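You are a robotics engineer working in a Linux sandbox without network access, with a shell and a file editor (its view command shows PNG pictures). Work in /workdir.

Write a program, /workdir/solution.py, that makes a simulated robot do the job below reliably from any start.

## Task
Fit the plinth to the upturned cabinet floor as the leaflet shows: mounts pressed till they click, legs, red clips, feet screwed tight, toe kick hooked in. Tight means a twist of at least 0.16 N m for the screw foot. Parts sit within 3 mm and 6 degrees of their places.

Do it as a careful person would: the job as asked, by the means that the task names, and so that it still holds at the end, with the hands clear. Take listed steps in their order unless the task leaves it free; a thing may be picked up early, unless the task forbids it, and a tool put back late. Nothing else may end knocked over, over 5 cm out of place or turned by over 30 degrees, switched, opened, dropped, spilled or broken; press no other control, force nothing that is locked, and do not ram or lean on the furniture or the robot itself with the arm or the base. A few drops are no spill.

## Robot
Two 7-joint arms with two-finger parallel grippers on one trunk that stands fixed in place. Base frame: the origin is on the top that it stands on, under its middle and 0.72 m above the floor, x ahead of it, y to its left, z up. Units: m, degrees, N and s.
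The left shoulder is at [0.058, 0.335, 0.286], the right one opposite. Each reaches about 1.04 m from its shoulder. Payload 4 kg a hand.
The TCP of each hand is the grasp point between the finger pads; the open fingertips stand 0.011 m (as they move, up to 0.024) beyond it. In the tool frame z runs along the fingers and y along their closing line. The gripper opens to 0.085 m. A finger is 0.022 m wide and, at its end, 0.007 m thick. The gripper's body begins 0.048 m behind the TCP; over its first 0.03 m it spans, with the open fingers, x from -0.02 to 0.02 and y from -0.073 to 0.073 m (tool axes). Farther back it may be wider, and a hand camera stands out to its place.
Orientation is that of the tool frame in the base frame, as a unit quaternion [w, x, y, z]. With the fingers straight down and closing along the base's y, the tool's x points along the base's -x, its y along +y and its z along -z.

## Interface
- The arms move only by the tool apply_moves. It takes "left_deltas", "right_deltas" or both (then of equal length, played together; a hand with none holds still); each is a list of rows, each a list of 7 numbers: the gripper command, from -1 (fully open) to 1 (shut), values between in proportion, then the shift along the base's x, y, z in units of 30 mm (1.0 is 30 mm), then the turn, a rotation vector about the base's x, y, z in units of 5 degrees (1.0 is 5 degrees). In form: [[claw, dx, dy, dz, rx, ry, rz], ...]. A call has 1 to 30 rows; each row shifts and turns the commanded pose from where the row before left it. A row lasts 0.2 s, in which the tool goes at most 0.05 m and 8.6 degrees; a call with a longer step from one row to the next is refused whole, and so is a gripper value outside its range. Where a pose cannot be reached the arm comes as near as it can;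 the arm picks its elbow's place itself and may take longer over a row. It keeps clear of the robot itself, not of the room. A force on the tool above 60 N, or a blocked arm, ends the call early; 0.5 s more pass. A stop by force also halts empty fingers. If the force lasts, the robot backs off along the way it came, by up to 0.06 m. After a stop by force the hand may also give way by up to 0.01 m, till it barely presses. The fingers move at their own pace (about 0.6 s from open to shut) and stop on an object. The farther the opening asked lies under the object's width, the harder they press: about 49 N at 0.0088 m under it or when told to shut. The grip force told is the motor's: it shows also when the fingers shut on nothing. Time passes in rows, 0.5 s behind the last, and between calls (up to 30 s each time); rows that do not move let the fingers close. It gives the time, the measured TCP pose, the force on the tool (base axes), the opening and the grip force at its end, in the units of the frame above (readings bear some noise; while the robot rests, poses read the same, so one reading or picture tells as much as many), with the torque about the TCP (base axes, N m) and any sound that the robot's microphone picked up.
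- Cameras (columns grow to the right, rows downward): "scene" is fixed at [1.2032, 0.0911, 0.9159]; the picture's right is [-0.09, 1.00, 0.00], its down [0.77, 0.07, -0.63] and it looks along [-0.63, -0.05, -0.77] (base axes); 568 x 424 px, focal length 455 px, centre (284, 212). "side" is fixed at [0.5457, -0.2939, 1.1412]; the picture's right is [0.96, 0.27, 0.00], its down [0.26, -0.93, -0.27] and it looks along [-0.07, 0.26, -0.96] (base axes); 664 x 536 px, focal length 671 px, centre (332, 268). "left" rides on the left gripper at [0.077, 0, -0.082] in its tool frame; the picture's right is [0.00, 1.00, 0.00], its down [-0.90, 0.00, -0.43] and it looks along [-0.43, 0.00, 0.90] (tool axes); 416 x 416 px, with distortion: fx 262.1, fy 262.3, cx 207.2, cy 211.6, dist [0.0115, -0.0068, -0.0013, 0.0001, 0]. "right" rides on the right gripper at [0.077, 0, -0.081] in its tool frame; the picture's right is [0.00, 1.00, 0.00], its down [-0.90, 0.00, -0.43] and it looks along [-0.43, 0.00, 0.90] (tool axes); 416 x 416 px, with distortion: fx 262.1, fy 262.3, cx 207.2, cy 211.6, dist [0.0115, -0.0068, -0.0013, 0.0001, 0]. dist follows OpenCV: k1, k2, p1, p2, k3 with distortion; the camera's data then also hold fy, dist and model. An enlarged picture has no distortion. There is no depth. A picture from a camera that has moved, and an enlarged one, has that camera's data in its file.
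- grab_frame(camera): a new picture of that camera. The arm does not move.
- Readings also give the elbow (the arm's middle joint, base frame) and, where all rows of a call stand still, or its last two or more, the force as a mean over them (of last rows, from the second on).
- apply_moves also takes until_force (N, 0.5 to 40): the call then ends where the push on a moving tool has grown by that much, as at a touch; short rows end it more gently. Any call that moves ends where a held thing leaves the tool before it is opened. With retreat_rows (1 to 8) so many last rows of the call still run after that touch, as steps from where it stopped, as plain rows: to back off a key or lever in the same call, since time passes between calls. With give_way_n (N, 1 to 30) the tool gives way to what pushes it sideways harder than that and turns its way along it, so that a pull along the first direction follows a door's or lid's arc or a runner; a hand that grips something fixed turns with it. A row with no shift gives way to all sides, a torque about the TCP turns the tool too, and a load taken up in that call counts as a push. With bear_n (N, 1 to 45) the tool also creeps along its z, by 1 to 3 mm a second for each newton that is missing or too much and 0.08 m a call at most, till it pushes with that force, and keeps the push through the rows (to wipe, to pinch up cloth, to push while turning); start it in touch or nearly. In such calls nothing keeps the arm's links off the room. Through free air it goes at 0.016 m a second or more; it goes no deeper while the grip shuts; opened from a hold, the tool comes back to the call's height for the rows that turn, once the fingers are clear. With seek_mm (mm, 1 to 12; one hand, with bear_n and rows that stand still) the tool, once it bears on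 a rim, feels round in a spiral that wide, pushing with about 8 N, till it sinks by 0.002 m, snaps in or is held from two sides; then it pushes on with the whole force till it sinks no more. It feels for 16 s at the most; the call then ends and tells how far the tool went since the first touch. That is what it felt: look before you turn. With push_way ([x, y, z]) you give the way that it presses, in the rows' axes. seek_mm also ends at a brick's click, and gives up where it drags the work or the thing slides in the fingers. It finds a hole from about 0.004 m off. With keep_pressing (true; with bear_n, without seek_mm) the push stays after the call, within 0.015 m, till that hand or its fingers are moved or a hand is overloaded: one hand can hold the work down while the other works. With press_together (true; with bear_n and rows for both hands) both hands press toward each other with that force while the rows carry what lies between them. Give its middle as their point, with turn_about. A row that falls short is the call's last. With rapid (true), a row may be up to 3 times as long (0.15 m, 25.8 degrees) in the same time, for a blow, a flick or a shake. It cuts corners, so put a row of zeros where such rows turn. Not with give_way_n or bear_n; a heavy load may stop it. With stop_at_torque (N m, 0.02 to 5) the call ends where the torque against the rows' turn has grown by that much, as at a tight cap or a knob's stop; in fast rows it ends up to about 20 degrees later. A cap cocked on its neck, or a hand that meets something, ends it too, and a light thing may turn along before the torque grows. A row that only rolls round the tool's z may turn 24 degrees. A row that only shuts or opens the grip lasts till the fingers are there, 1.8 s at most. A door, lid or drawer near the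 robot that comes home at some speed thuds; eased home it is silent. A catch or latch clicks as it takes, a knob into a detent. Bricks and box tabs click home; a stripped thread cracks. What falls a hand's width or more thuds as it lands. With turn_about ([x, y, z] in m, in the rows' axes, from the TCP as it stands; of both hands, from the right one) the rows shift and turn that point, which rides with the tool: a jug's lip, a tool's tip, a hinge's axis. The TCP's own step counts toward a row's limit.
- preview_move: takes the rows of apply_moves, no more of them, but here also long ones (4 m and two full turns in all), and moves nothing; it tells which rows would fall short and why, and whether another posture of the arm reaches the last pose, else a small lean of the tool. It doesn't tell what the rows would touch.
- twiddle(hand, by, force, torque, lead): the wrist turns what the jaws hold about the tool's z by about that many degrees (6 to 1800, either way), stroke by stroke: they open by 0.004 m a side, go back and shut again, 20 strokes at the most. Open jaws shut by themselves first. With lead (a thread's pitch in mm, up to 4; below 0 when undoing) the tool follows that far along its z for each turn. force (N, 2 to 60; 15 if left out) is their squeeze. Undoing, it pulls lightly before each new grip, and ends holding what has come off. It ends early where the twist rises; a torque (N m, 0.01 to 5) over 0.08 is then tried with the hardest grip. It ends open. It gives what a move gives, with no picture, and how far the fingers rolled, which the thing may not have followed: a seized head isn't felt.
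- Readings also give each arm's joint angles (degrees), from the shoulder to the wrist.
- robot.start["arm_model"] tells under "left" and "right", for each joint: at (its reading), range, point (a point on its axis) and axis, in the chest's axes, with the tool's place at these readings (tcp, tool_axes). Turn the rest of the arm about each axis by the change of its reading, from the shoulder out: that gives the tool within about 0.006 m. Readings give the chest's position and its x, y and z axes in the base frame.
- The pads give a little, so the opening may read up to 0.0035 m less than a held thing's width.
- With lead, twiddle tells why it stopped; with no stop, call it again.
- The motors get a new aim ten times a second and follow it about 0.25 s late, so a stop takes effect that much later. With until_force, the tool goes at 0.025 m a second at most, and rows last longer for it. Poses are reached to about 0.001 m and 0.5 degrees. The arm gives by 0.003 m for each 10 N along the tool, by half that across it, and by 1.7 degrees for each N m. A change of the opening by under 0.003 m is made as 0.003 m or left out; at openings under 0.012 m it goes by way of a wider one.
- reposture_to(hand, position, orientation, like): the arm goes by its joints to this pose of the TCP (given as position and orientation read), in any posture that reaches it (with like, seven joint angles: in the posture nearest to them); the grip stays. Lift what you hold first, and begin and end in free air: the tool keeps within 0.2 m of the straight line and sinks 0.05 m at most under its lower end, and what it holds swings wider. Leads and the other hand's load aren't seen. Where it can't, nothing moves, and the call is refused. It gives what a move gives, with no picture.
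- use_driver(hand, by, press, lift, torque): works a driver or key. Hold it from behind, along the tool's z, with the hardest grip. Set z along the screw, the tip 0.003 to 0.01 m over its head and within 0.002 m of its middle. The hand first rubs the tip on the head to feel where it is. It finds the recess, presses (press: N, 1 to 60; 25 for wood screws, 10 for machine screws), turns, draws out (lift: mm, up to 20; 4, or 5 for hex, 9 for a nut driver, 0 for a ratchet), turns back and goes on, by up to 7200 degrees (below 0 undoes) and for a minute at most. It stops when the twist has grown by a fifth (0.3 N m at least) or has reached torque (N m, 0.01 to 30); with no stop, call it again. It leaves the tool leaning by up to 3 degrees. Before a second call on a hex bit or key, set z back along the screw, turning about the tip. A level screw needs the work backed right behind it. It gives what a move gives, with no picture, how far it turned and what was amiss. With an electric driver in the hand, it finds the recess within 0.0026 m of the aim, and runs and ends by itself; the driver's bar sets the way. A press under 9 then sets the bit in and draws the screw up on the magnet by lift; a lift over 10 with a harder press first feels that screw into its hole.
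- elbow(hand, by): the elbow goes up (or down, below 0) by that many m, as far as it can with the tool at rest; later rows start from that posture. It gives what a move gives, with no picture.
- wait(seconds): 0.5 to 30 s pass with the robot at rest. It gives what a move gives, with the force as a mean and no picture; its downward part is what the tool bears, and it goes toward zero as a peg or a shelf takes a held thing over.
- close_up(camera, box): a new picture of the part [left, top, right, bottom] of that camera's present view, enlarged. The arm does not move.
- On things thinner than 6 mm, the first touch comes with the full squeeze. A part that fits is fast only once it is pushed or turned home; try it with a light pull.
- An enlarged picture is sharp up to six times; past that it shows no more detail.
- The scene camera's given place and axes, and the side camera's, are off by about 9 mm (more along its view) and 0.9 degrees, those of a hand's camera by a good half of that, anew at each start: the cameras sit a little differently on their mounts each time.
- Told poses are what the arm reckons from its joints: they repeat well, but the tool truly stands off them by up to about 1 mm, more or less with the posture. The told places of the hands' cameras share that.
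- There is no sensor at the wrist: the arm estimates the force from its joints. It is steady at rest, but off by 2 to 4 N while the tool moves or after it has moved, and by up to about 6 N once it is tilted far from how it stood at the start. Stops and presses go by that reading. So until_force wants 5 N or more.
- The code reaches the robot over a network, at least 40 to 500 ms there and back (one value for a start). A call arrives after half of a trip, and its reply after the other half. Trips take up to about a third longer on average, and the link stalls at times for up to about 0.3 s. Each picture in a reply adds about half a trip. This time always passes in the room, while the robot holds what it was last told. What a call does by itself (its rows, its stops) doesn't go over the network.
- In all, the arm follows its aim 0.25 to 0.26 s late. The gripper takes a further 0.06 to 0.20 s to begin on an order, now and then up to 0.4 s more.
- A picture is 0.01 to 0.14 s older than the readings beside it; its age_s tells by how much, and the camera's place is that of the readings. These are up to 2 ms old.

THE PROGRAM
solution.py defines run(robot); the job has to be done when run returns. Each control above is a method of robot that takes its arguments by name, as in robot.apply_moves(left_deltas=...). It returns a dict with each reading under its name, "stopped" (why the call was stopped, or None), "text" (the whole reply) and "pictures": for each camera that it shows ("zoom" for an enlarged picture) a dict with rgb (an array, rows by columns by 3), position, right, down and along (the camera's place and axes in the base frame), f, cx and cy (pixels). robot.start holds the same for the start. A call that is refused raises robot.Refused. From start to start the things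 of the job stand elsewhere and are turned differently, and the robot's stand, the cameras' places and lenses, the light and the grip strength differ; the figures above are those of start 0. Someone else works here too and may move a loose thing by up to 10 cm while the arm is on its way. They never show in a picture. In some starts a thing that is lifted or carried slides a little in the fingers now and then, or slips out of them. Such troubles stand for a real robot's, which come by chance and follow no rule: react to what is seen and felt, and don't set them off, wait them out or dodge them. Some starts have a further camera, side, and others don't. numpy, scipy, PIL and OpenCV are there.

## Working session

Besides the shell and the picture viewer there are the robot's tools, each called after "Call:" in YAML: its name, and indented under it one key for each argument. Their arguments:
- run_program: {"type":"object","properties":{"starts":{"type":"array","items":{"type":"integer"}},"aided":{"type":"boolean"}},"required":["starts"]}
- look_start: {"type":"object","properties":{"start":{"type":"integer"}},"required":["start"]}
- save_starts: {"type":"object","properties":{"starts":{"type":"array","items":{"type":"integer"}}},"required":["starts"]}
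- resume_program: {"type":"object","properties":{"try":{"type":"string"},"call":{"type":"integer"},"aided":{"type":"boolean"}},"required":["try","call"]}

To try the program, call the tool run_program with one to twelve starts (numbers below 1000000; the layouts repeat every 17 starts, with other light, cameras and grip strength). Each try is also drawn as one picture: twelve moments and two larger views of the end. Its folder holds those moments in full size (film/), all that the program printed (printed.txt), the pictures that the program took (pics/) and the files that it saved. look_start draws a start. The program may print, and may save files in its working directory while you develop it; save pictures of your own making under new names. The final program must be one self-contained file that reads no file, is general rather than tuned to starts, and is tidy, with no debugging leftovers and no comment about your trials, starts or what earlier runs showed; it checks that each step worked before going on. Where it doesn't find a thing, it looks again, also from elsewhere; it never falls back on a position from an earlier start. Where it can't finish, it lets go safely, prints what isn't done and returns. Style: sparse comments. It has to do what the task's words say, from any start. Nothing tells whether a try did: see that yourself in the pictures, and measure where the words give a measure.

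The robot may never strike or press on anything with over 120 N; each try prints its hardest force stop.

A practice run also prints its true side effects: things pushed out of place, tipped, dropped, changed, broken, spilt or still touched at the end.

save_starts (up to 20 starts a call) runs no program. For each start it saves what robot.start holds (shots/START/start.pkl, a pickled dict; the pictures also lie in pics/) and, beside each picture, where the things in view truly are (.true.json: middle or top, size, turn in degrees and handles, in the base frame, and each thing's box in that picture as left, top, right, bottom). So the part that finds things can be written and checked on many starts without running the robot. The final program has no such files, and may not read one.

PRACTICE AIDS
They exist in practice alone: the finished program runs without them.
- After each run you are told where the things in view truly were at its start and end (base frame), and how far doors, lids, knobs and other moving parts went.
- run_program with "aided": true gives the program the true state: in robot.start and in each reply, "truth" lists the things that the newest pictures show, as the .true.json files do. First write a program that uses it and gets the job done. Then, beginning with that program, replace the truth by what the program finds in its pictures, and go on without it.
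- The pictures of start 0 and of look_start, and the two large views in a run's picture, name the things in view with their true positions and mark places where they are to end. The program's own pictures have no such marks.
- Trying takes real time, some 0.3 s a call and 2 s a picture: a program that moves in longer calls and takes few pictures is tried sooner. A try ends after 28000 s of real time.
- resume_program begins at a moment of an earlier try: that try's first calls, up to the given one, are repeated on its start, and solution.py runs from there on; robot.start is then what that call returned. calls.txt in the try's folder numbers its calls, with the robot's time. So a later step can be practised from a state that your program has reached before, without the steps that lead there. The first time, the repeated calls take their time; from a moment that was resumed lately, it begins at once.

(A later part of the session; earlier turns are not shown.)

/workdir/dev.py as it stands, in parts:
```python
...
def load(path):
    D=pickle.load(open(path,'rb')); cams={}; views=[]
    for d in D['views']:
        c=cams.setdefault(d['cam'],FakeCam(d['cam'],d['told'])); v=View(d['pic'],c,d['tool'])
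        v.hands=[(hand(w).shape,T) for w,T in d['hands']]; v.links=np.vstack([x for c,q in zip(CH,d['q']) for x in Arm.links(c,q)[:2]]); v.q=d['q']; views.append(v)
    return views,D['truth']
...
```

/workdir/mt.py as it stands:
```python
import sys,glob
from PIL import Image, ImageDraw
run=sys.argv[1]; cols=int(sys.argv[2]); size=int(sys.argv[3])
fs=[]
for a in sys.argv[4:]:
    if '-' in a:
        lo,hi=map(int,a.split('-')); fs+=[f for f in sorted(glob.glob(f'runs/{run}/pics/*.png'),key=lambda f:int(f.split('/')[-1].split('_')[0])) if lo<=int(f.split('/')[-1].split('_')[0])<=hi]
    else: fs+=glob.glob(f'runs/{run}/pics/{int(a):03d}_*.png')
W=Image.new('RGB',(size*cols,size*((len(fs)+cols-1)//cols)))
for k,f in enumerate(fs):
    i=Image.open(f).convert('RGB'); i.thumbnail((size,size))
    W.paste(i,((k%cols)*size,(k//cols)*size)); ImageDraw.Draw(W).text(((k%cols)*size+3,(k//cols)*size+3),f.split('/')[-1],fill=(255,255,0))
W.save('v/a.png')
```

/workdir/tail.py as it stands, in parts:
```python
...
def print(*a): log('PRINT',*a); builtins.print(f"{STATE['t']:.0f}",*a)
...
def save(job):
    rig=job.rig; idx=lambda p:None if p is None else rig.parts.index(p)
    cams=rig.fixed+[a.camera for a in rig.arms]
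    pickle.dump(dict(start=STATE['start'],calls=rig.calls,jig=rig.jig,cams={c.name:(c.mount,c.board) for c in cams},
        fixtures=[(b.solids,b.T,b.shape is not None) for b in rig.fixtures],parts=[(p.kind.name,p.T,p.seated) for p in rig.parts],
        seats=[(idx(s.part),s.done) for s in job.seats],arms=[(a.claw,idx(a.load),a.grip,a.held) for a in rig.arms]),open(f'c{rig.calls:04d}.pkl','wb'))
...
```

View /workdir/v/a.png

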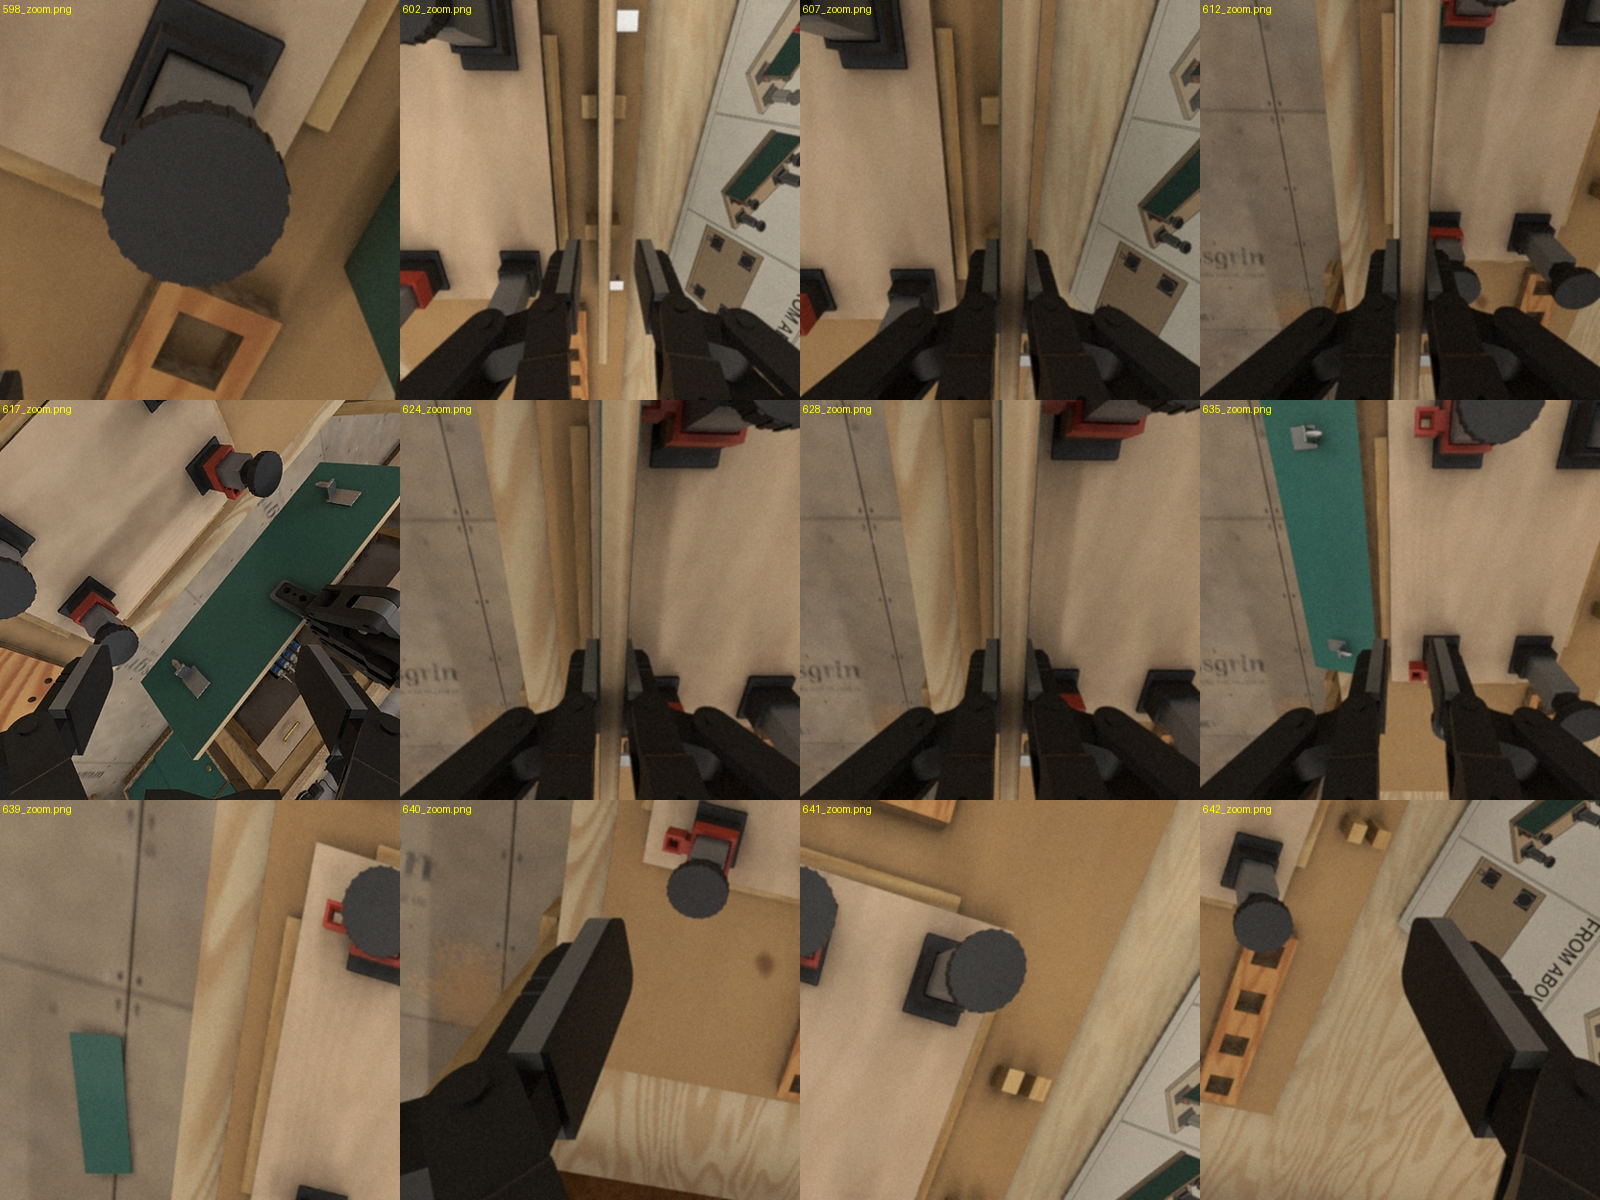

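```bash
cd /workdir && python3 - <<'EOF'
import json,numpy as np
from PIL import Image
np.set_printoptions(precision=4,suppress=True)
for n in (602,607,612,617,624,628,635):
    j=json.load(open(f'runs/023_start87/pics/{n}_zoom.json'))
    print(n,{k:(np.round(v,4).tolist() if not isinstance(v,str) else v) for k,v in j.items()})
ims=[Image.open(f'runs/023_start87/pics/{n}_zoom.png').convert('RGB') for n in (607,612,624,628)]
print([i.size for i in ims])
W=Image.new('RGB',(4*400,1000))
for k,i in enumerate(ims):
    s=i.size[0]
    W.paste(i.crop((int(s*.42),int(s*.55),int(s*.62),s)).resize((400,900),Image.LANCZOS),(k*400,0))
W.save('v/a.png')
EOF
cat src/k_scout.py; sed -n 45,102p src/f_parts.py
```

```text
602 {'position': [0.3355, 0.0443, 0.2624], 'right': [-0.7082, 0.706, 0.0008], 'down': [0.6375, 0.6389, 0.4306], 'along': [0.3035, 0.3055, -0.9025], 'f': 262.6, 'cx': 207.2, 'cy': 210.6, 'age_s': 0.124}
607 {'position': [0.3353, 0.0414, 0.2316], 'right': [-0.7082, 0.706, 0.0037], 'down': [0.636, 0.6357, 0.4374], 'along': [0.3065, 0.3121, -0.8992], 'f': 262.6, 'cx': 207.2, 'cy': 210.6, 'age_s': 0.127}
612 {'position': [0.5293, -0.1129, 0.309], 'right': [-0.7141, 0.7, -0.0125], 'down': [0.6302, 0.6503, 0.4242], 'along': [0.305, 0.295, -0.9054], 'f': 262.6, 'cx': 207.2, 'cy': 210.6, 'age_s': 0.104}
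617 {'position': [0.3868, 0.0449, 0.3283], 'right': [0.8092, 0.1026, 0.5785], 'down': [-0.208, -0.8707, 0.4455], 'along': [0.5495, -0.4809, -0.6833], 'f': 265.8, 'cx': 204.6, 'cy': 208.2, 'age_s': 0.118}
624 {'position': [0.5103, -0.1342, 0.2196], 'right': [-0.7017, 0.7125, 0.0], 'down': [0.6403, 0.6307, 0.4383], 'along': [0.3123, 0.3075, -0.8989], 'f': 262.6, 'cx': 207.2, 'cy': 210.6, 'age_s': 0.128}
628 {'position': [0.5139, -0.1291, 0.2261], 'right': [-0.7057, 0.7083, -0.0131], 'down': [0.6343, 0.6401, 0.4334], 'along': [0.3154, 0.2976, -0.9011], 'f': 262.6, 'cx': 207.2, 'cy': 210.6, 'age_s': 0.136}
635 {'position': [0.5099, -0.1266, 0.2886], 'right': [-0.7047, 0.7095, -0.0094], 'down': [0.6379, 0.6393, 0.4294], 'along': [0.3107, 0.2966, -0.903], 'f': 262.6, 'cx': 207.2, 'cy': 210.6, 'age_s': 0.124}
[(416, 416), (416, 416), (416, 416), (416, 416)]
# ---------------------------------------------------------------- keeping track of the parts

NEEDED = {MOUNT: 4, LEG: 4, CLIP: 2, FOOT: 4, KICK: 1}
SEARCHES = (((KICK,), (0.05,)), ((MOUNT, FOOT), (0.016,)), ((CLIP,), (0.008,)), ((LEG,), (0.013, 0.04)))
AT_REST = firm((8, 8, 1), (2, 2, 8))
SEATED = firm((3, 3, 0.7), (1.5, 1.5, 2))


def patch(T, hx, hy):
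    return place(T, grid(np.linspace(-hx, hx, 5), np.linspace(-hy, hy, 5), 0.035).reshape(-1, 3))


def corners(*things, margin=0.01):
    """Points round things that have a shape and a pose."""
    return np.vstack([place(T, shape.corners + margin * np.sign(shape.corners)) for shape, T in things])


class Scout:
    """Finds the jig and the parts, and finds them again when they have moved."""

    def __init__(self, rig):
        self.rig = rig

    def find_jig(self):
        rig = self.rig
        views = [camera.panorama(3) for camera in rig.fixed]
        tries = itertools.product((0.55, 0.4), (0, 0.2, -0.2))
        while True:
            for view in views:
                jig = find_floor(view)
                if jig is not None:
                    return jig, views
            middle = next(tries, None)
            if middle is None:
                raise Trouble("the cabinet floor was not found")
            views.append(rig.look(patch(pose((*middle, 0)), 0.15, 0.15), 0.5, views[len(rig.fixed):]))

    def survey(self):
        """Measures the cameras by the floor's holes and finds all that stands round the floor."""
        rig = self.rig
        jig, views = self.find_jig()
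        screen = outline(np.array([slab(-200, 200, 330, 400, 0, 230), slab(-160, 160, 152, 160, 0, 112)]))
        rig.fixtures = [Body(JIG, jig), Body(NEXT_TABLE, jig), Body([slab(-680, 640, -200, 480, 0, 130)], jig),
                        Body([slab(-280, 280, 240, 480, 0, 265)], jig, screen)]
        floor = patch(jig @ pose(0.02 * Y), 0.15, 0.12)
        for arm, x in zip(rig.arms[::-1], (-0.33, 0.35)):
            wide, near = [], []
            for _ in range(3):
                wide.append(rig.look(patch(jig @ pose((x, 0.055, 0)), 0.15, 0.2), 0.45, wide, [arm], 3))
            while len(near) < 2 or len(near) < 5 and np.sum(np.array(calibrate(near, jig)[1]) >= 6) < 2:
                near.append(rig.look(floor, 0.38, near + wide[-1:], [arm]))
            views += wide + near
        rig.jig, counts = calibrate(views, jig)
        rig.fixed = [camera for camera, count in zip(rig.fixed, counts) if count >= 6]
        views = [view for view in views if view.camera.arm or view.camera in rig.fixed]
        balance(views, rig.jig)
        rig.fixtures = []
        search = self.search(views)
        sheets = search.parts((LEAFLET,), (0.1,), most=1)
        stand = [Body(sheets[0].solids, sheets[0].T, LEAFLET.shape), easel(sheets[0].T)] if sheets else [
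            Body([slab(-280, 280, 240, 480, 0, 265)], rig.jig, screen)]
        rig.fixtures = [Body(JIG, rig.jig), Body(NEXT_TABLE, rig.jig), *stand, *search.heaps("orange")]
        self.update(views)

    def search(self, views, but=()):
        return Search(views, self.rig.jig, self.rig.known(but))

    def missing(self, kinds=tuple(NEEDED)):
        return sum(max(0, NEEDED[kind] - sum(part.kind is kind for part in self.rig.parts)) for kind in kinds)

    def loose(self, kind):
        held = [arm.load for arm in self.rig.arms]
        return [part for part in self.rig.parts if part.kind is kind and not part.seated and part not in held]

    def update(self, views, doubts=()):
        """Forgets the loose parts that are no longer where they were, and searches for all that are missing."""
        for part in [part for kind in NEEDED for part in self.loose(kind)]:
            some = [view for view in views if view.frames(part.T[:3, 3])]
            T, worth = None, 0
            if len(some) > 1:
                T, worth = self.search(some, [part]).follow(part.kind, part.T, AT_REST / 10)
            if T is None and (worth > 0.9 or part in doubts):
                self.rig.parts.remove(part)
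            elif T is not None and (worth > 1.5 or part in doubts):
                part.T = T
        search = self.search(views)
        for higher in (0, 0.03, 0.06, 0.09):
            for kinds, heights in SEARCHES:
                self.rig.parts += search.parts(kinds, np.add(heights, higher), most=self.missing(kinds))

    def rescan(self, middle, doubts=()):
        """Looks at the bench round a point from three sides."""
        views = []
        for _ in range(3):
            views.append(self.rig.look(patch(pose(middle * (1, 1, 0)), 0.1, 0.1), 0.38, views))
        self.update(views + [camera.panorama(3) for camera in self.rig.fixed], doubts)

    def wanted(self, kind, near):
        """The loose parts of a kind; if none is known, the bench is searched from a point outward."""
        areas = place(self.rig.jig, grid((-0.48, -0.24, 0, 0.24, 0.48), (-0.03, 0.22)).reshape(-1, 3))
        for middle in sorted(areas, key=lambda middle: np.linalg.norm(middle - near)):
            if not self.loose(kind):
                self.rescan(middle)
        return self.loose(kind)

    def confirm(self, part, views, stiffness, shift, spin):
        """Refits a part; tells whether it is within so many mm and degrees of where it was thought to be."""
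        T, _ = self.search(views, [part]).follow(part.kind, part.T, stiffness)
        if T is None or not part.kind.near(T, part.T, shift, spin):
            return False
        part.T = T
        return True

    def glance(self, arm, *parts):
        return arm.camera.close_up(corners(*((part.shape, part.T) for part in parts)))

    def inspect(self, arm, views):
        """Measures how the part sits in the fingers, between whose pads it may have slid or turned."""
        part, kind, search = arm.load, arm.load.kind, self.search(views, [arm.load])
        pads = arm.T @ pose((fingertip(arm.held) - 0.01) * Z)

        def rated(T):
            found, outer, length = search.traced(kind, T, views)
            weight = length * (1 + outer)
            return found @ weight / (weight.sum() + 10) - np.dot(kind.apart(T, part.T), (4, 0.002)), T

        def tried(T, spin=20):
            return best(map(rated, search.refits(kind, T, firm((4, 0.6, 3), (1, spin, 1), arm.T[:3, :3]))))

        found = [tried(part.T, 8)]
        if search.judge(kind, found[0][1], views)[2] < 0.8 or not kind.near(found[0][1], part.T, 2, 2):
            moves = itertools.product((0, 15, -15, 30, -30), (0, 0.006, -0.006), (0, 0.007, -0.007))
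            others = [tried(pads @ pose((x, 0, z), turn(Y, spin)) @ inv(pads) @ part.T) for spin, x, z in moves]
            found += [best((other, tried(other[1]))) for other in sorted(others, key=lambda other: other[0])[-5:]]
        T = best(found)[1]
        if search.judge(kind, T, views)[2] < 0.6:
            return False
        part.T, arm.grip = T, inv(arm.T) @ T
        return True

    def apart(self, a, b):
        """Distance and angle between two poses."""
        a = self.nearest(a, b)
        return np.linalg.norm(a[:3, 3] - b[:3, 3]), np.linalg.norm(rotvec(a[:3, :3] @ b[:3, :3].T))

    def near(self, a, b, millimetres, degrees):
        return bool(np.less(self.apart(a, b), (millimetres * MM, degrees)).all())


def tube(outer, inner, mouth, y=0):
    return [rect(h, h, z, y=y) for h, z in (
        (outer, -8), (outer, 8), (mouth, 8), (inner, 8 - mouth + inner), (inner, -8), (outer, -8))]


def walls(outer, inner, z0, z1):
    return ([slab(s * inner, s * outer, -outer, outer, z0, z1) for s in (1, -1)]
            + [slab(-outer, outer, s * inner, s * outer, z0, z1) for s in (1, -1)])


NUDGES = [pose((x * MM, y * MM, 0), turn(Z, a)) for x, y, a in (
    (5, 0, 0), (-5, 0, 0), (0, 4, 1.5), (0, 4, -1.5), (0, -4, 1.5), (0, -4, -1.5), (0, 8, 0), (0, -8, 0))]
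PINS = np.array([(x, 18.25, -22.3) for x in (-115, 115)]) * MM
MOUNT = Kind("mount", "black", 2, Shape(
    [block(-27.83, 27.83, -21.8, 21.8, -5.3, -1.4),
     [rect(h, h, z) for h, z in ((18, -1.4), (18, 18), (14.85, 18), (13.35, 16.5), (13.35, -1))]]
    + [[circle(1.6, -18, x), circle(3.8, -12, x), circle(3.8, -5.3, x)] for x in (-16, 16)]),
    [slab(-28, 28, -22, 22, -6, -1), *walls(18, 13.35, -1, 18), rod(3.5, -18, -6, -16), rod(3.5, -18, -6, 16)],
    [((0, 0, 12.5), X, 36), ((0, 0, 12.5), Y, 36), ((0, 0, -3.5), X, 56), ((0, 0, -3.5), Y, 44)])
LEG = Kind("leg", "grey", 4, Shape(
    [[rect(h, h, z) for h, z in ((11.55, -41.5), (13, -38.5), (13, 25.5), (11.55, 28.5))],
     [circle(r, z, n=16) for r, z in ((5.5, 28.5), (5.5, 38.8), (5.1, 41.5))]]),
    [slab(-13, 13, -13, 13, -41.5, 28.5), rod(5.5, 28.5, 41.5)],
    [((0, 0, z), Y, 26) for z in (-22, -6, 8, 18)], [[pose((0, 0, z), turn(X, 180)) for z in (0, -0.013)]])
CLIP = Kind("clip", "red", 1, Shape(
    [tube(18, 13.35, 14.85), tube(8, 3.55, 5.6, -31), block(-6, 6, -23, -18, -8, 8)], 2,
    lambda x, y, z: (abs(x) < 5.9) & (abs(y + 20.5) < 2.6)),
    [*walls(18, 13.35, -8, 8), slab(-8, 8, -39, -23, -8, 8), slab(-6, 6, -23, -18, -8, 8)],
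    [site for s in (1, -1) for site in (((0, 0, 0), s * X, 36), ((0, -10.5, 0), s * Y, 57))], [[pose(R=turn(Y, 180))]])
FOOT = Kind("foot", "black", 24, Shape(
    [[circle(r, z, n=24) for r, z in ((6.3, 0), (6.3, -14), (13.1, -14), (13.1, 4), (21.3, 4), (21.3, 14))]]),
    [rod(13.1, -14, 4), rod(21.3, 4, 14)], [((0, 0, 9), Y, 42.6), ((0, 0, -9), Y, 26.2)])
KICK = Kind("toe kick", "green", 1, Shape(
    [block(-160, 160, -4.25, 4.25, -49, 49)] + [solid for x, y, z in PINS / MM for solid in (
        block(x - 9, x + 9, 4.25, 6.25, -7, 18.5), block(x - 6, x + 6, 6.25, 21.75, -8, -5),
        [circle(r, h, x, y, 8) for r, h in ((1.8, z), (3, z + 3), (3, -8))])], 5),
    [slab(-160, 160, -4.25, 4.25, -49, 49)] + [slab(x - 6, x + 6, 4, 22, -22, -5) for x in PINS[:, 0] / MM],
    [((0, 0, z), s * Y, 8.5) for z in (37, -37) for s in (1, -1)],
    [NUDGES, NUDGES[:6], [pose(R=turn(axis, 180)) for axis in (X, Y, Z)]],
    (0, 90, 180, 270), lambda x, y, z: abs(abs(y) - 4.25) > 0.01)
LEAFLET = Kind("leaflet", "white", 1, Shape([block(-210, 210, 0, 2, -148.5, 148.5)], 10),
               [slab(-212, 212, -2, 50, -150, 150)], [], [NUDGES], (-30,))


class Part(Body):
    def __init__(self, kind, T):
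        super().__init__(kind.solids, T, kind.shape)
        self.kind = kind
```

View /workdir/v/a.png

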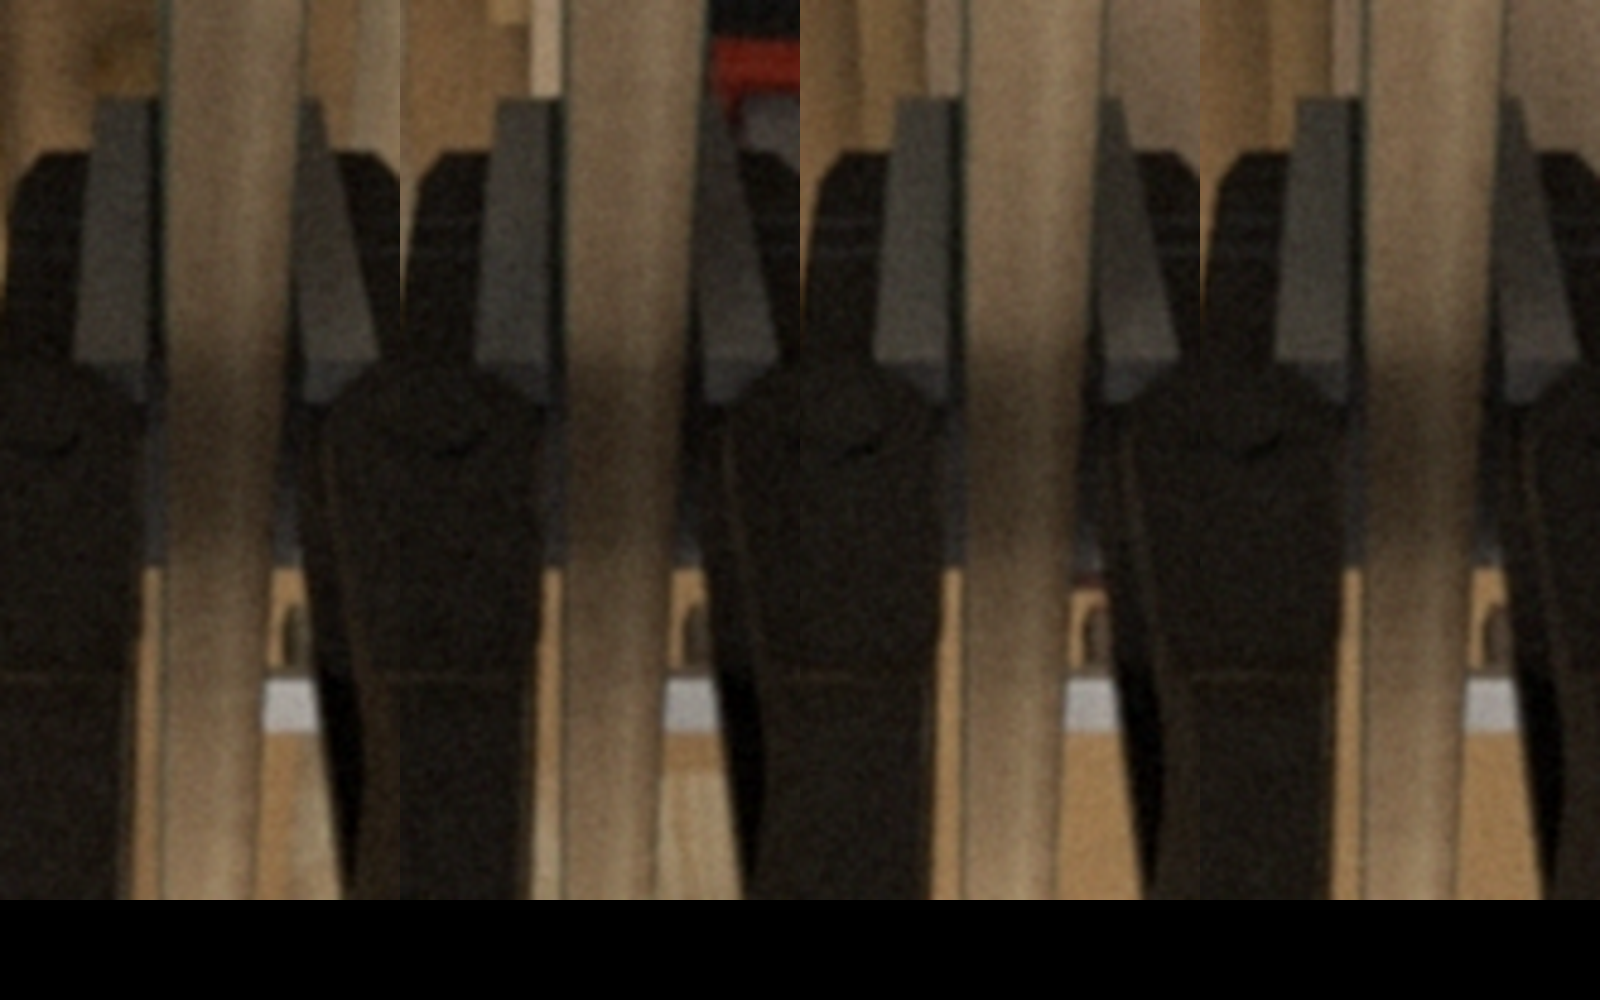

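```bash
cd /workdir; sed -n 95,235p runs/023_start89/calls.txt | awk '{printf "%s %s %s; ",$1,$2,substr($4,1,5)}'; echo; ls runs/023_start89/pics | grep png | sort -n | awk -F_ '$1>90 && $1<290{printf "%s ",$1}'
```

```text
95 125.5 repos; 96 126.9 wait; 97 127.3 close; 98 128.1 close; 99 128.8 close; 100 129.4 close; 101 130.1 close; 102 130.9 close; 103 131.6 close; 104 132.3 close; 105 133.0 close; 106 137.2 repos; 107 138.7 wait; 108 139.1 close; 109 139.8 close; 110 140.4 close; 111 141.1 close; 112 145.3 repos; 113 146.8 wait; 114 147.2 close; 115 147.9 close; 116 148.5 close; 117 149.2 close; 118 181.9 repos; 119 183.3 wait; 120 183.7 close; 121 184.4 close; 122 185.1 close; 123 185.7 close; 124 189.7 repos; 125 191.1 wait; 126 191.6 close; 127 192.2 close; 128 192.9 close; 129 193.6 close; 130 198.5 repos; 131 200.0 wait; 132 203.5 repos; 133 204.9 wait; 134 205.4 close; 135 206.1 close; 136 206.7 close; 137 207.3 close; 138 208.0 close; 139 208.7 close; 140 209.4 close; 141 210.1 close; 142 210.8 close; 143 211.4 close; 144 212.1 close; 145 212.8 close; 146 213.6 close; 147 214.3 close; 148 215.0 close; 149 215.7 close; 150 216.5 close; 151 217.2 close; 152 218.0 close; 153 218.7 close; 154 219.4 close; 155 220.1 close; 156 253.9 repos; 157 255.3 wait; 158 258.2 repos; 159 261.2 repos; 160 262.7 wait; 161 264.3 apply; 162 264.7 close; 163 266.2 apply; 164 270.3 apply; 165 272.4 apply; 166 275.9 apply; 167 276.3 close; 168 279.1 repos; 169 280.6 wait; 170 281.0 close; 171 282.6 apply; 172 285.1 apply; 173 286.6 wait; 174 287.1 close; 175 291.1 apply; 176 292.7 apply; 177 294.2 apply; 178 295.7 apply; 179 297.3 apply; 180 299.1 apply; 181 300.5 apply; 182 302.0 apply; 183 303.7 apply; 184 304.1 close; 185 313.3 repos; 186 314.7 wait; 187 316.1 apply; 188 316.5 close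; 189 318.0 apply; 190 322.2 apply; 191 323.7 apply; 192 327.4 apply; 193 327.9 close; 194 331.1 repos; 195 337.0 repos; 196 338.4 wait; 197 338.8 close; 198 340.4 apply; 199 343.0 apply; 200 344.4 wait; 201 344.9 close; 202 349.0 apply; 203 350.5 apply; 204 352.2 apply; 205 353.7 apply; 206 355.2 apply; 207 356.9 apply; 208 358.8 apply; 209 360.1 apply; 210 361.7 apply; 211 363.4 apply; 212 363.8 close; 213 369.7 repos; 214 371.1 wait; 215 372.5 apply; 216 372.9 close; 217 374.4 apply; 218 378.4 apply; 219 380.2 apply; 220 383.8 apply; 221 384.2 close; 222 387.3 repos; 223 388.7 wait; 224 389.1 close; 225 390.6 apply; 226 393.1 apply; 227 394.6 wait; 228 395.0 close; 229 399.1 apply; 230 400.6 apply; 231 402.2 apply; 232 403.7 apply; 233 405.3 apply; 234 406.9 apply; 235 408.8 apply; 
091 092 093 094 095 097 101 102 103 104 105 106 107 109 110 115 116 117 118 119 120 121 122 124 127 128 130 131 134 136 137 138 142 143 144 145 148 150 151 152 158 159 160 161 162 163 164 165 166 167 168 169 170 171 173 174 175 176 177 178 179 180 188 194 197 202 213 217 223 228 232 244 248 254 257 262 273 281 285 286 287 288 
```

View /workdir/runs/023_start89/film.png

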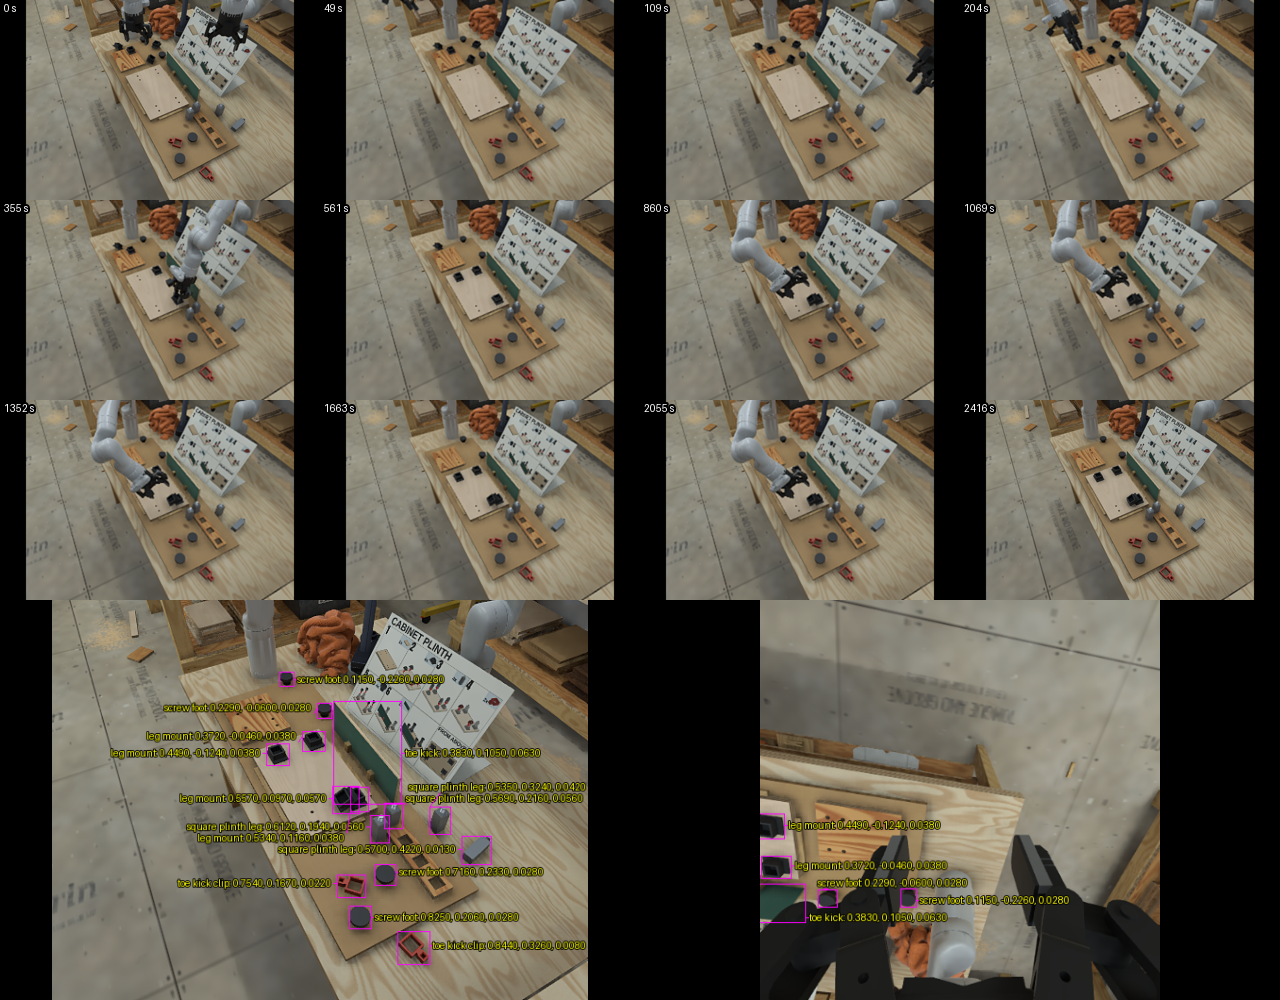

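```bash
cd /workdir && cat src/i_find.py
```

```text
# ---------------------------------------------------------------- finding things by their colour and outline

def best(options):
    return max(options, key=lambda option: option[0])


def support(jig, points):
    """The height of the jig or the bench under each point."""
    over = (abs(place(inv(jig), points)[..., None, :2] - JIG[:, :2]) < JIG[:, 3:5]).all(-1)
    return (over * (JIG[:, 2] + JIG[:, 5])).max(-1)


def balance(views, jig):
    """Notes for each camera how the jig's brown board looks in it."""
    points = place(jig, grid(np.arange(-0.43, 0.43, 0.01), np.arange(-0.13, 0.15, 0.01), 0.014).reshape(-1, 3))
    points = points[support(jig, points) < 0.015]
    for camera in {view.camera for view in views}:
        colours = [view.sample(view.project(points))[view.shows(points)] for view in views if view.camera is camera]
        camera.board = np.median(np.log(np.concatenate(colours) + 4), 0)


class Search:
    """Views in which the known things are masked, so that what is left of a colour is a part."""

    def __init__(self, views, jig, known):
        self.views, self.jig = views, jig
        self.ground = Body(JIG, jig, JIG_SHAPE)
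        self.known, self.clear, self.plain = [], {}, {}
        for view in views:
            self.clear[view] = np.full(view.size[::-1], 255, np.uint8)
            u, v = (np.arange(0, n, 4) + 1.5 for n in view.size)
            under = place(inv(jig), view.on_plane(grid(u, v)[..., :2], 0))[..., :2]
            bench = ((under > BENCH[0]) & (under < BENCH[1])).all(-1)
            self.plain[view] = cv2.resize(np.where(bench, 255, 50).astype(np.uint8), tuple(view.size))
            for shape, T in view.hands:
                self.mask(view, shape, T, 0.003)
            for *centre, r in view.links[view.depth(view.links[:, :3]) > 0.1]:
                cv2.circle(self.clear[view], view.project(np.array(centre)).astype(int),
                           int(r * view.f / view.depth(np.array(centre))), 0, -1)
        for body in known:
            self.add(body)

    def mask(self, view, shape, T, rim):
        covered = np.zeros_like(self.clear[view])
        view.paint(covered, shape, T, 1)
        side = 1 + 2 * round(rim * view.f / max(view.depth(T[:3, 3]), 0.1))
        self.clear[view][cv2.dilate(covered, np.ones((side, side))) > 0] = 0

    def add(self, body):
        self.known.append(body)
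        for view in self.views:
            self.mask(view, body.shape, body.T, 0.001 if isinstance(body, Part) else 0.003)

    @property
    def blockers(self):
        return [(body.shape, body.T) for body in self.known + [self.ground]]

    def evidence(self, view, colour, points):
        """For and against the colour at each point (1 to -1), and how well the view can tell."""
        uv = view.project(points)
        clear = view.sample(uv, self.clear[view]) / 255 * view.frames(points)
        votes = view.sample(uv, view.colours[colour]) / 127.5 - 1
        return clear * np.where(votes > 0, votes * view.sample(uv, self.plain[view]) / 255, votes), clear

    def seed(self, kind, heights, low, high, spent):
        """The place between two corners where most views agree on the kind's colour, or None."""
        flat = place(self.jig, grid(*[np.arange(a, b, 0.004) for a, b in zip(low, high)]))
        options = [(0.06 * 0.003 / kind.grain, None)]
        for height in heights:
            points = flat + (support(self.jig, flat) + height)[..., None] * Z
            votes, clear = np.moveaxis([self.evidence(view, kind.colour, points) for view in self.views], 1, 0)
            agreed = np.clip((votes.sum(0) + np.minimum(votes, 0).sum(0) - 0.9) / (clear.sum(0) / 2 + 0.1), 0, 1)
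            for point in spent:
                agreed[np.linalg.norm(points - point, axis=-1) < 0.7 * kind.shape.radius] = 0
            for body in self.known:
                agreed[agreed > 0] *= distance(body.solids, place(inv(body.T), points[agreed > 0])) > 0.003
            agreed = cv2.GaussianBlur(agreed, (0, 0), 1100 * kind.grain)
            options.append((agreed.max(), points.reshape(-1, 3)[agreed.argmax()]))
        return best(options)[1]

    def nearest(self, kind, middle):
        """The few views that show most of the kind's colour round the middle."""
        disc = kind.shape.radius * grid(*[np.linspace(-0.5, 0.5, 11)] * 2).reshape(-1, 3)
        worth = {view: np.maximum(self.evidence(view, kind.colour, middle + disc @ align(Z, middle - view.eye).T)[0], 0)
                 .mean() / np.sqrt(np.linalg.norm(middle - view.eye)) for view in self.views}
        return sorted((view for view in worth if worth[view] > 0.3 * max(worth.values())), key=worth.get)[-5:]

    def guesses(self, kind, middle, views, count=9, reach=9):
        """The poses near the middle whose outlines best cover the colour in all views."""
        steps = np.arange(-reach, reach + 1)
        moves = np.array(list(itertools.product(steps, repeat=3)))
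        moves = moves[np.linalg.norm(moves, axis=1) <= reach]
        half = int(1.1 * kind.shape.radius / kind.grain) + 1
        side, total = 2 * half + 1, np.zeros((len(kind.attitudes), len(moves)), np.float32)
        skin = (kind.shape.skin[0] / kind.grain - 0.45 * unit(kind.shape.skin[1])).astype(np.float32)
        fine = (np.arange(3 * (side + 2 * reach)) - 1) / 3 - half - reach
        for view in views:
            R = align(Z, middle - view.eye)
            votes, clear = self.evidence(view, kind.colour, middle + kind.grain * grid(fine, fine) @ R.T)
            patch = cv2.resize((votes - 0.05 * (1 - clear)).astype(np.float32), (side + 2 * reach,) * 2,
                               interpolation=cv2.INTER_AREA)
            windows = np.lib.stride_tricks.sliding_window_view(patch, (side, side)).reshape(-1, side * side)
            du, dv = np.round(moves @ R[:, :2]).astype(int).T + reach
            for k in range(0, len(total), 200):
                x, y, z = np.moveaxis((R.T @ kind.attitudes[k:k + 200]).astype(np.float32) @ skin.T, 1, 0)
                scale = 1 / (1 + z * np.float32(kind.grain / np.linalg.norm(middle - view.eye)))
                u, v = (np.clip(w * scale + (half + 0.5), 0, side - 1).astype(np.int32) for w in (x, y))
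                outlines = np.zeros((len(x), side * side), np.float32)
                np.put_along_axis(outlines, v * side + u, 1, 1)
                total[k:k + 200] += (outlines @ windows.T)[:, dv * len(steps) + du]
        level = support(self.jig, middle + kind.shape.radius * grid((-0.6, 0, 0.6), (-0.6, 0, 0.6))).max()
        lowest = (kind.attitudes[:, 2] @ kind.shape.corners.T).min(1)[:, None] + middle[2] + kind.grain * steps
        aloft = np.where(lowest < -1.5 * kind.grain, np.inf, np.clip((lowest - level) / kind.grain - 1, 0, 3))
        for row, fines in zip(total, 0.1 * (abs(total.max()) + 1e-9) * aloft):
            row -= fines[moves[:, 2] + reach]
        order = np.argsort(-total.max(1))
        tilts = np.digitize(angle(kind.attitudes[order, :, 2], Z), (12, 45, 80, 100, 168))
        found = []
        for k in [*order[np.unique(tilts, return_index=True)[1]], *order[:300]]:
            T = pose(middle + kind.grain * moves[total[k].argmax()], kind.attitudes[k])
            if len(found) < count and all(kind.apart(T, other)[1] > 25 for other in found):
                found.append(T)
        return found

    def borders(self, colour, view, points, along, out, reach):
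        """Looks across the outline for where the colour ends."""
        offsets = np.linspace(-reach, reach, 21)
        votes, _ = self.evidence(view, colour, points[:, None] + offsets[:, None] * out[:, None])
        inside = np.cumsum(votes - 0.5 * offsets / reach, 1)
        step = inside.argmax(1)
        sure = np.clip(2 * inside.max(1) - inside[:, -1] - 6, 0, 10) / 10
        return out, -(offsets[step] + reach / 20), sure * out.any(1) / (1 + (1.5 * offsets[step] / reach) ** 2)

    def traced(self, kind, T, views):
        """For each edge point in sight: how surely it is there, whether it is on the outline, how long it looks."""
        rows = [np.zeros((3, 0))]
        for view in views:
            points, along, out = in_sight(kind.shape, T, view, self.blockers)
            if len(points) > 3:
                slack = kind.grain / 8 + 0.6 * view.depth(T[:3, 3]) / view.f
                _, misfit, weight = view.edges(points, along, 2 * slack)
                length = np.linalg.norm(np.cross(along, unit(points - view.eye)), axis=1)
                rows.append([weight * np.exp(-(misfit / slack) ** 2), out.any(1), length])
        return np.hstack(rows)

    def judge(self, kind, T, views):
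        """Merit of a pose, the shares of its colour and outline that are there, and the views' worth."""
        shape, (points, areas) = kind.shape, kind.shape.skin
        gain = seen = worth = 0.0
        for view in views:
            eye = place(inv(T), view.eye)
            shown = np.maximum(np.einsum("ni,ni->n", unit(eye - points), areas), 0)
            shown[shown > 0] *= ~shape.covers(eye, points[shown > 0])
            votes, clear = self.evidence(view, kind.colour, place(T, points))
            open_air = shown * ~hidden_from(view.eye, place(T, points), [(JIG_SHAPE, self.jig)])
            gain, seen = gain + open_air @ (votes * kind.signs), seen + open_air @ clear
            worth += open_air @ clear / shown.sum()
        found, outer, length = self.traced(kind, T, views)
        edges = (found - 0.25).sum() * shape.spacing * kind.grain / 2
        return gain + edges, gain / max(seen, 1e-9), found @ (outer * length) / max(outer @ length, 1), worth

    def gap(self, kind, T):
        """How far a pose floats over all that could bear it, or sinks into the board or the bench."""
        points = place(T, kind.shape.corners)
        spheres = np.column_stack([points, np.zeros(len(points))])
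        sunk = -distance(JIG[1:2], place(inv(self.jig), points)).min()
        return max(clearance(self.known + [self.ground], spheres), -points[:, 2].min(), 2 * sunk)

    def weigh(self, kind, T, views):
        merit = self.judge(kind, T, views)[0]
        doubt = 0 if kind is LEAFLET else np.clip(self.gap(kind, T) / kind.grain - 1, 0, 5) / 10
        return merit - doubt * abs(merit), kind, T

    def settle(self, kind, T, views):
        """The merit, kind and pose after fitting to the colour and then to the edges."""
        scale, wide = kind.grain / 0.003, kind in (LEAFLET, KICK)
        stiffness = firm((300, 300, 0.1), (0.05, 0.05, 100)) if wide else None
        for reaches in ((10, 8, 6), (4, 3)):
            if wide:
                level = np.median(support(self.jig, place(T, kind.balls[:, :3]))) if kind is KICK else 0.006
                T = shifted(T, (level - place(T, kind.shape.corners)[:, 2].min()) * Z)
            T = fit(kind.shape, T, views, self.blockers, np.multiply(reaches, scale), stiffness,
                    functools.partial(self.borders, kind.colour))
        up = max((*T[:3, :3].T, *-T[:3, :3].T), key=lambda axis: axis[2])
        starts = [T] + [pose(T[:3, 3], align(up, Z) @ T[:3, :3])] * bool(2 < angle(up, Z) < 20)
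        reaches = np.multiply((3, 2, 1.5, 1, 0.7), scale ** 0.7)
        fits = (fit(kind.shape, T, views, self.blockers, reaches, stiffness) for T in starts)
        return best(self.weigh(kind, T, views) for T in fits)

    def identify(self, kinds, middle):
        views = self.nearest(kinds[0], middle)
        options = [self.settle(kind, T, self.views if kind is KICK else views)
                   for kind in kinds for T in self.guesses(kind, middle, views)]
        _, kind, T = best(options)
        for twins in kind.twins:
            options = [self.weigh(kind, fit(kind.shape, T @ twin, self.views, self.blockers), self.views)
                       for twin in (np.eye(4), *twins)]
            T = best(options)[2]
        return kind, T

    def parts(self, kinds, heights, low=BENCH[0], high=(0.64, 0.4), most=14):
        """All parts of these kinds, which share a colour."""
        found, spent = [], []
        while len(found) < most and len(spent) < 6:
            middle = self.seed(kinds[0], heights, low, high, spent)
            if middle is None:
                break
            kind, T = self.identify(kinds, middle)
            _, colour, outline, worth = self.judge(kind, T, self.views)
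            if colour > (0.2 if kind is LEAFLET else 0.4) and outline > 0.4 and worth > 0.9:
                found.append(Part(kind, T))
                self.add(found[-1])
            else:
                spent.append(middle)
        return found

    def refits(self, kind, T, stiffness):
        """Two fits of a part that should be near T: by its edges, and by its colour first."""
        scale = (kind.grain / 0.003) ** 0.5
        rough = fit(kind.shape, T, self.views, self.blockers, np.multiply((7, 5, 4, 3), scale), stiffness,
                    functools.partial(self.borders, kind.colour))
        reaches = np.multiply((2.5, 1.5, 1, 1, 0.6, 0.5), scale)
        return [kind.nearest(fit(kind.shape, start, self.views, self.blockers, reaches, stiffness), T)
                for start in (T, rough)]

    def follow(self, kind, T, stiffness):
        """The pose of a part that should be near T, or None if it is not there, and the views' worth."""
        fits = self.refits(kind, T, stiffness)
        _, colour, outline, worth, found = best((*self.judge(kind, one, self.views), one) for one in fits)
        return found if outline > max(0.4, 0.68 - colour / 2) else None, worth

    def heaps(self, colour, cell=0.016):
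        """A mound over each wide patch of this colour on the bench: for a rag, which has no fixed shape."""
        flat = grid(*[np.arange(a - 0.05, b - 0.1, cell) for a, b in BENCH.T], 0.012)
        votes = sum(self.evidence(view, colour, place(self.jig, flat + offset))[0]
                    for view in self.views for offset in cell / 4 * np.array([X, -X, Y, -Y]))
        count, labels, stats, _ = cv2.connectedComponentsWithStats((votes > 1).astype(np.uint8))
        patches = np.zeros(labels.shape, np.uint8)
        for k in range(1, count):
            if stats[k, cv2.CC_STAT_AREA] * cell ** 2 > 0.008:
                cv2.fillConvexPoly(patches, cv2.convexHull(np.argwhere(labels == k)[:, ::-1]), 1)
        tops = np.minimum(1.7 * cell * cv2.distanceTransform(patches, cv2.DIST_L2, 3), 0.15)
        columns = [(x, y, top / 2, cell / 2, cell / 2, top / 2, 0, 0)
                   for (x, y, _), top in zip(flat[tops > 0], tops[tops > 0])]
        return [Body(columns, self.jig)] if columns else []


def easel(sheet):
    """The leaflet's stand, behind and under its sheet."""
    solids = np.array([slab(-212, 212, -76, 120, 0, 4), slab(-212, 212, 5, 120, 0, 130)])
    return Body(solids, pose(sheet[:3, 3] * (1, 1, 0), turn(Z, heading(sheet[:3, 0]))), outline(solids))
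```

```bash
cd /workdir && sed -n 236,400p runs/023_start89/calls.txt | awk '{printf "%s %s %s; ",$1,$2,substr($4,1,2)}'; echo; ls runs/023_start89/pics | grep png | sort -n | awk -F_ '$1>260 && $1<480{printf "%s ",$1}'; python3 mt.py 023_start89 6 260 262-345
```

```text
236 410.2 ap; 237 411.7 ap; 238 413.5 ap; 239 413.9 cl; 240 417.9 re; 241 420.6 re; 242 422.0 wa; 243 425.2 re; 244 426.6 wa; 245 428.1 ap; 246 428.6 cl; 247 431.8 re; 248 433.2 wa; 249 434.8 ap; 250 435.2 cl; 251 435.9 cl; 252 436.6 cl; 253 437.3 cl; 254 441.6 re; 255 443.0 wa; 256 443.4 cl; 257 444.1 cl; 258 444.8 cl; 259 445.4 cl; 260 450.1 re; 261 451.6 wa; 262 452.0 cl; 263 452.8 cl; 264 453.4 cl; 265 454.1 cl; 266 454.8 cl; 267 455.6 cl; 268 456.3 cl; 269 457.0 cl; 270 457.8 cl; 271 458.5 cl; 272 459.2 cl; 273 459.9 cl; 274 460.7 cl; 275 461.4 cl; 276 462.1 cl; 277 462.9 cl; 278 463.6 cl; 279 464.4 cl; 280 465.1 cl; 281 465.9 cl; 282 466.7 cl; 283 467.4 cl; 284 480.0 re; 285 481.4 wa; 286 485.3 re; 287 486.7 wa; 288 489.1 ap; 289 489.5 cl; 290 490.2 cl; 291 490.9 cl; 292 491.6 cl; 293 495.6 re; 294 497.0 wa; 295 497.4 cl; 296 498.1 cl; 297 498.8 cl; 298 499.5 cl; 299 504.5 re; 300 505.9 wa; 301 509.5 re; 302 510.9 wa; 303 511.4 cl; 304 512.1 cl; 305 512.8 cl; 306 513.4 cl; 307 514.2 cl; 308 515.0 cl; 309 515.7 cl; 310 516.5 cl; 311 517.2 cl; 312 517.9 cl; 313 518.6 cl; 314 519.3 cl; 315 520.1 cl; 316 520.9 cl; 317 521.6 cl; 318 522.5 cl; 319 523.3 cl; 320 524.0 cl; 321 524.7 cl; 322 525.5 cl; 323 526.2 cl; 324 527.0 cl; 325 560.7 re; 326 562.1 wa; 327 565.2 re; 328 568.2 re; 329 569.7 wa; 330 571.2 ap; 331 571.7 cl; 332 573.5 ap; 333 577.7 ap; 334 579.8 ap; 335 583.3 ap; 336 583.7 cl; 337 590.1 re; 338 593.5 re; 339 597.7 re; 340 599.2 wa; 341 599.6 cl; 342 603.4 ap; 343 607.1 re; 344 609.7 re;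 345 611.8 re; 346 613.5 re; 347 614.9 wa; 348 615.3 cl; 349 616.8 ap; 350 620.9 ap; 351 622.8 ap; 352 624.4 ap; 353 625.9 ap; 354 627.4 ap; 355 631.8 re; 356 633.2 wa; 357 633.6 cl; 358 637.5 ap; 359 640.0 ap; 360 643.2 re; 361 647.9 re; 362 650.7 re; 363 653.6 re; 364 655.0 wa; 365 656.6 ap; 366 657.0 cl; 367 657.7 cl; 368 658.4 cl; 369 659.0 cl; 370 662.7 re; 371 664.5 re; 372 665.9 wa; 373 666.4 cl; 374 667.0 cl; 375 667.7 cl; 376 668.4 cl; 377 672.5 re; 378 673.9 wa; 379 678.0 re; 380 679.4 wa; 381 680.7 ap; 382 681.1 cl; 383 681.8 cl; 384 682.4 cl; 385 683.0 cl; 386 683.7 cl; 387 684.4 cl; 388 685.1 cl; 389 685.8 cl; 390 686.4 cl; 391 687.1 cl; 392 687.8 cl; 393 688.5 cl; 394 689.3 cl; 395 690.0 cl; 396 690.7 cl; 397 691.5 cl; 398 692.2 cl; 399 692.9 cl; 400 693.6 cl; 
262 273 281 285 286 287 288 292 293 294 295 298 299 300 301 302 303 304 305 306 307 308 309 310 311 312 313 314 315 316 318 319 320 326 327 329 330 333 334 335 336 341 342 343 344 345 346 347 348 350 351 352 353 354 355 356 357 358 359 360 361 362 363 371 376 382 392 402 411 412 413 414 419 420 421 422 428 429 430 431 432 433 434 435 436 437 438 439 440 441 442 443 444 445 446 447 449 450 456 461 462 463 464 469 470 471 472 475 476 477 478 479 
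```

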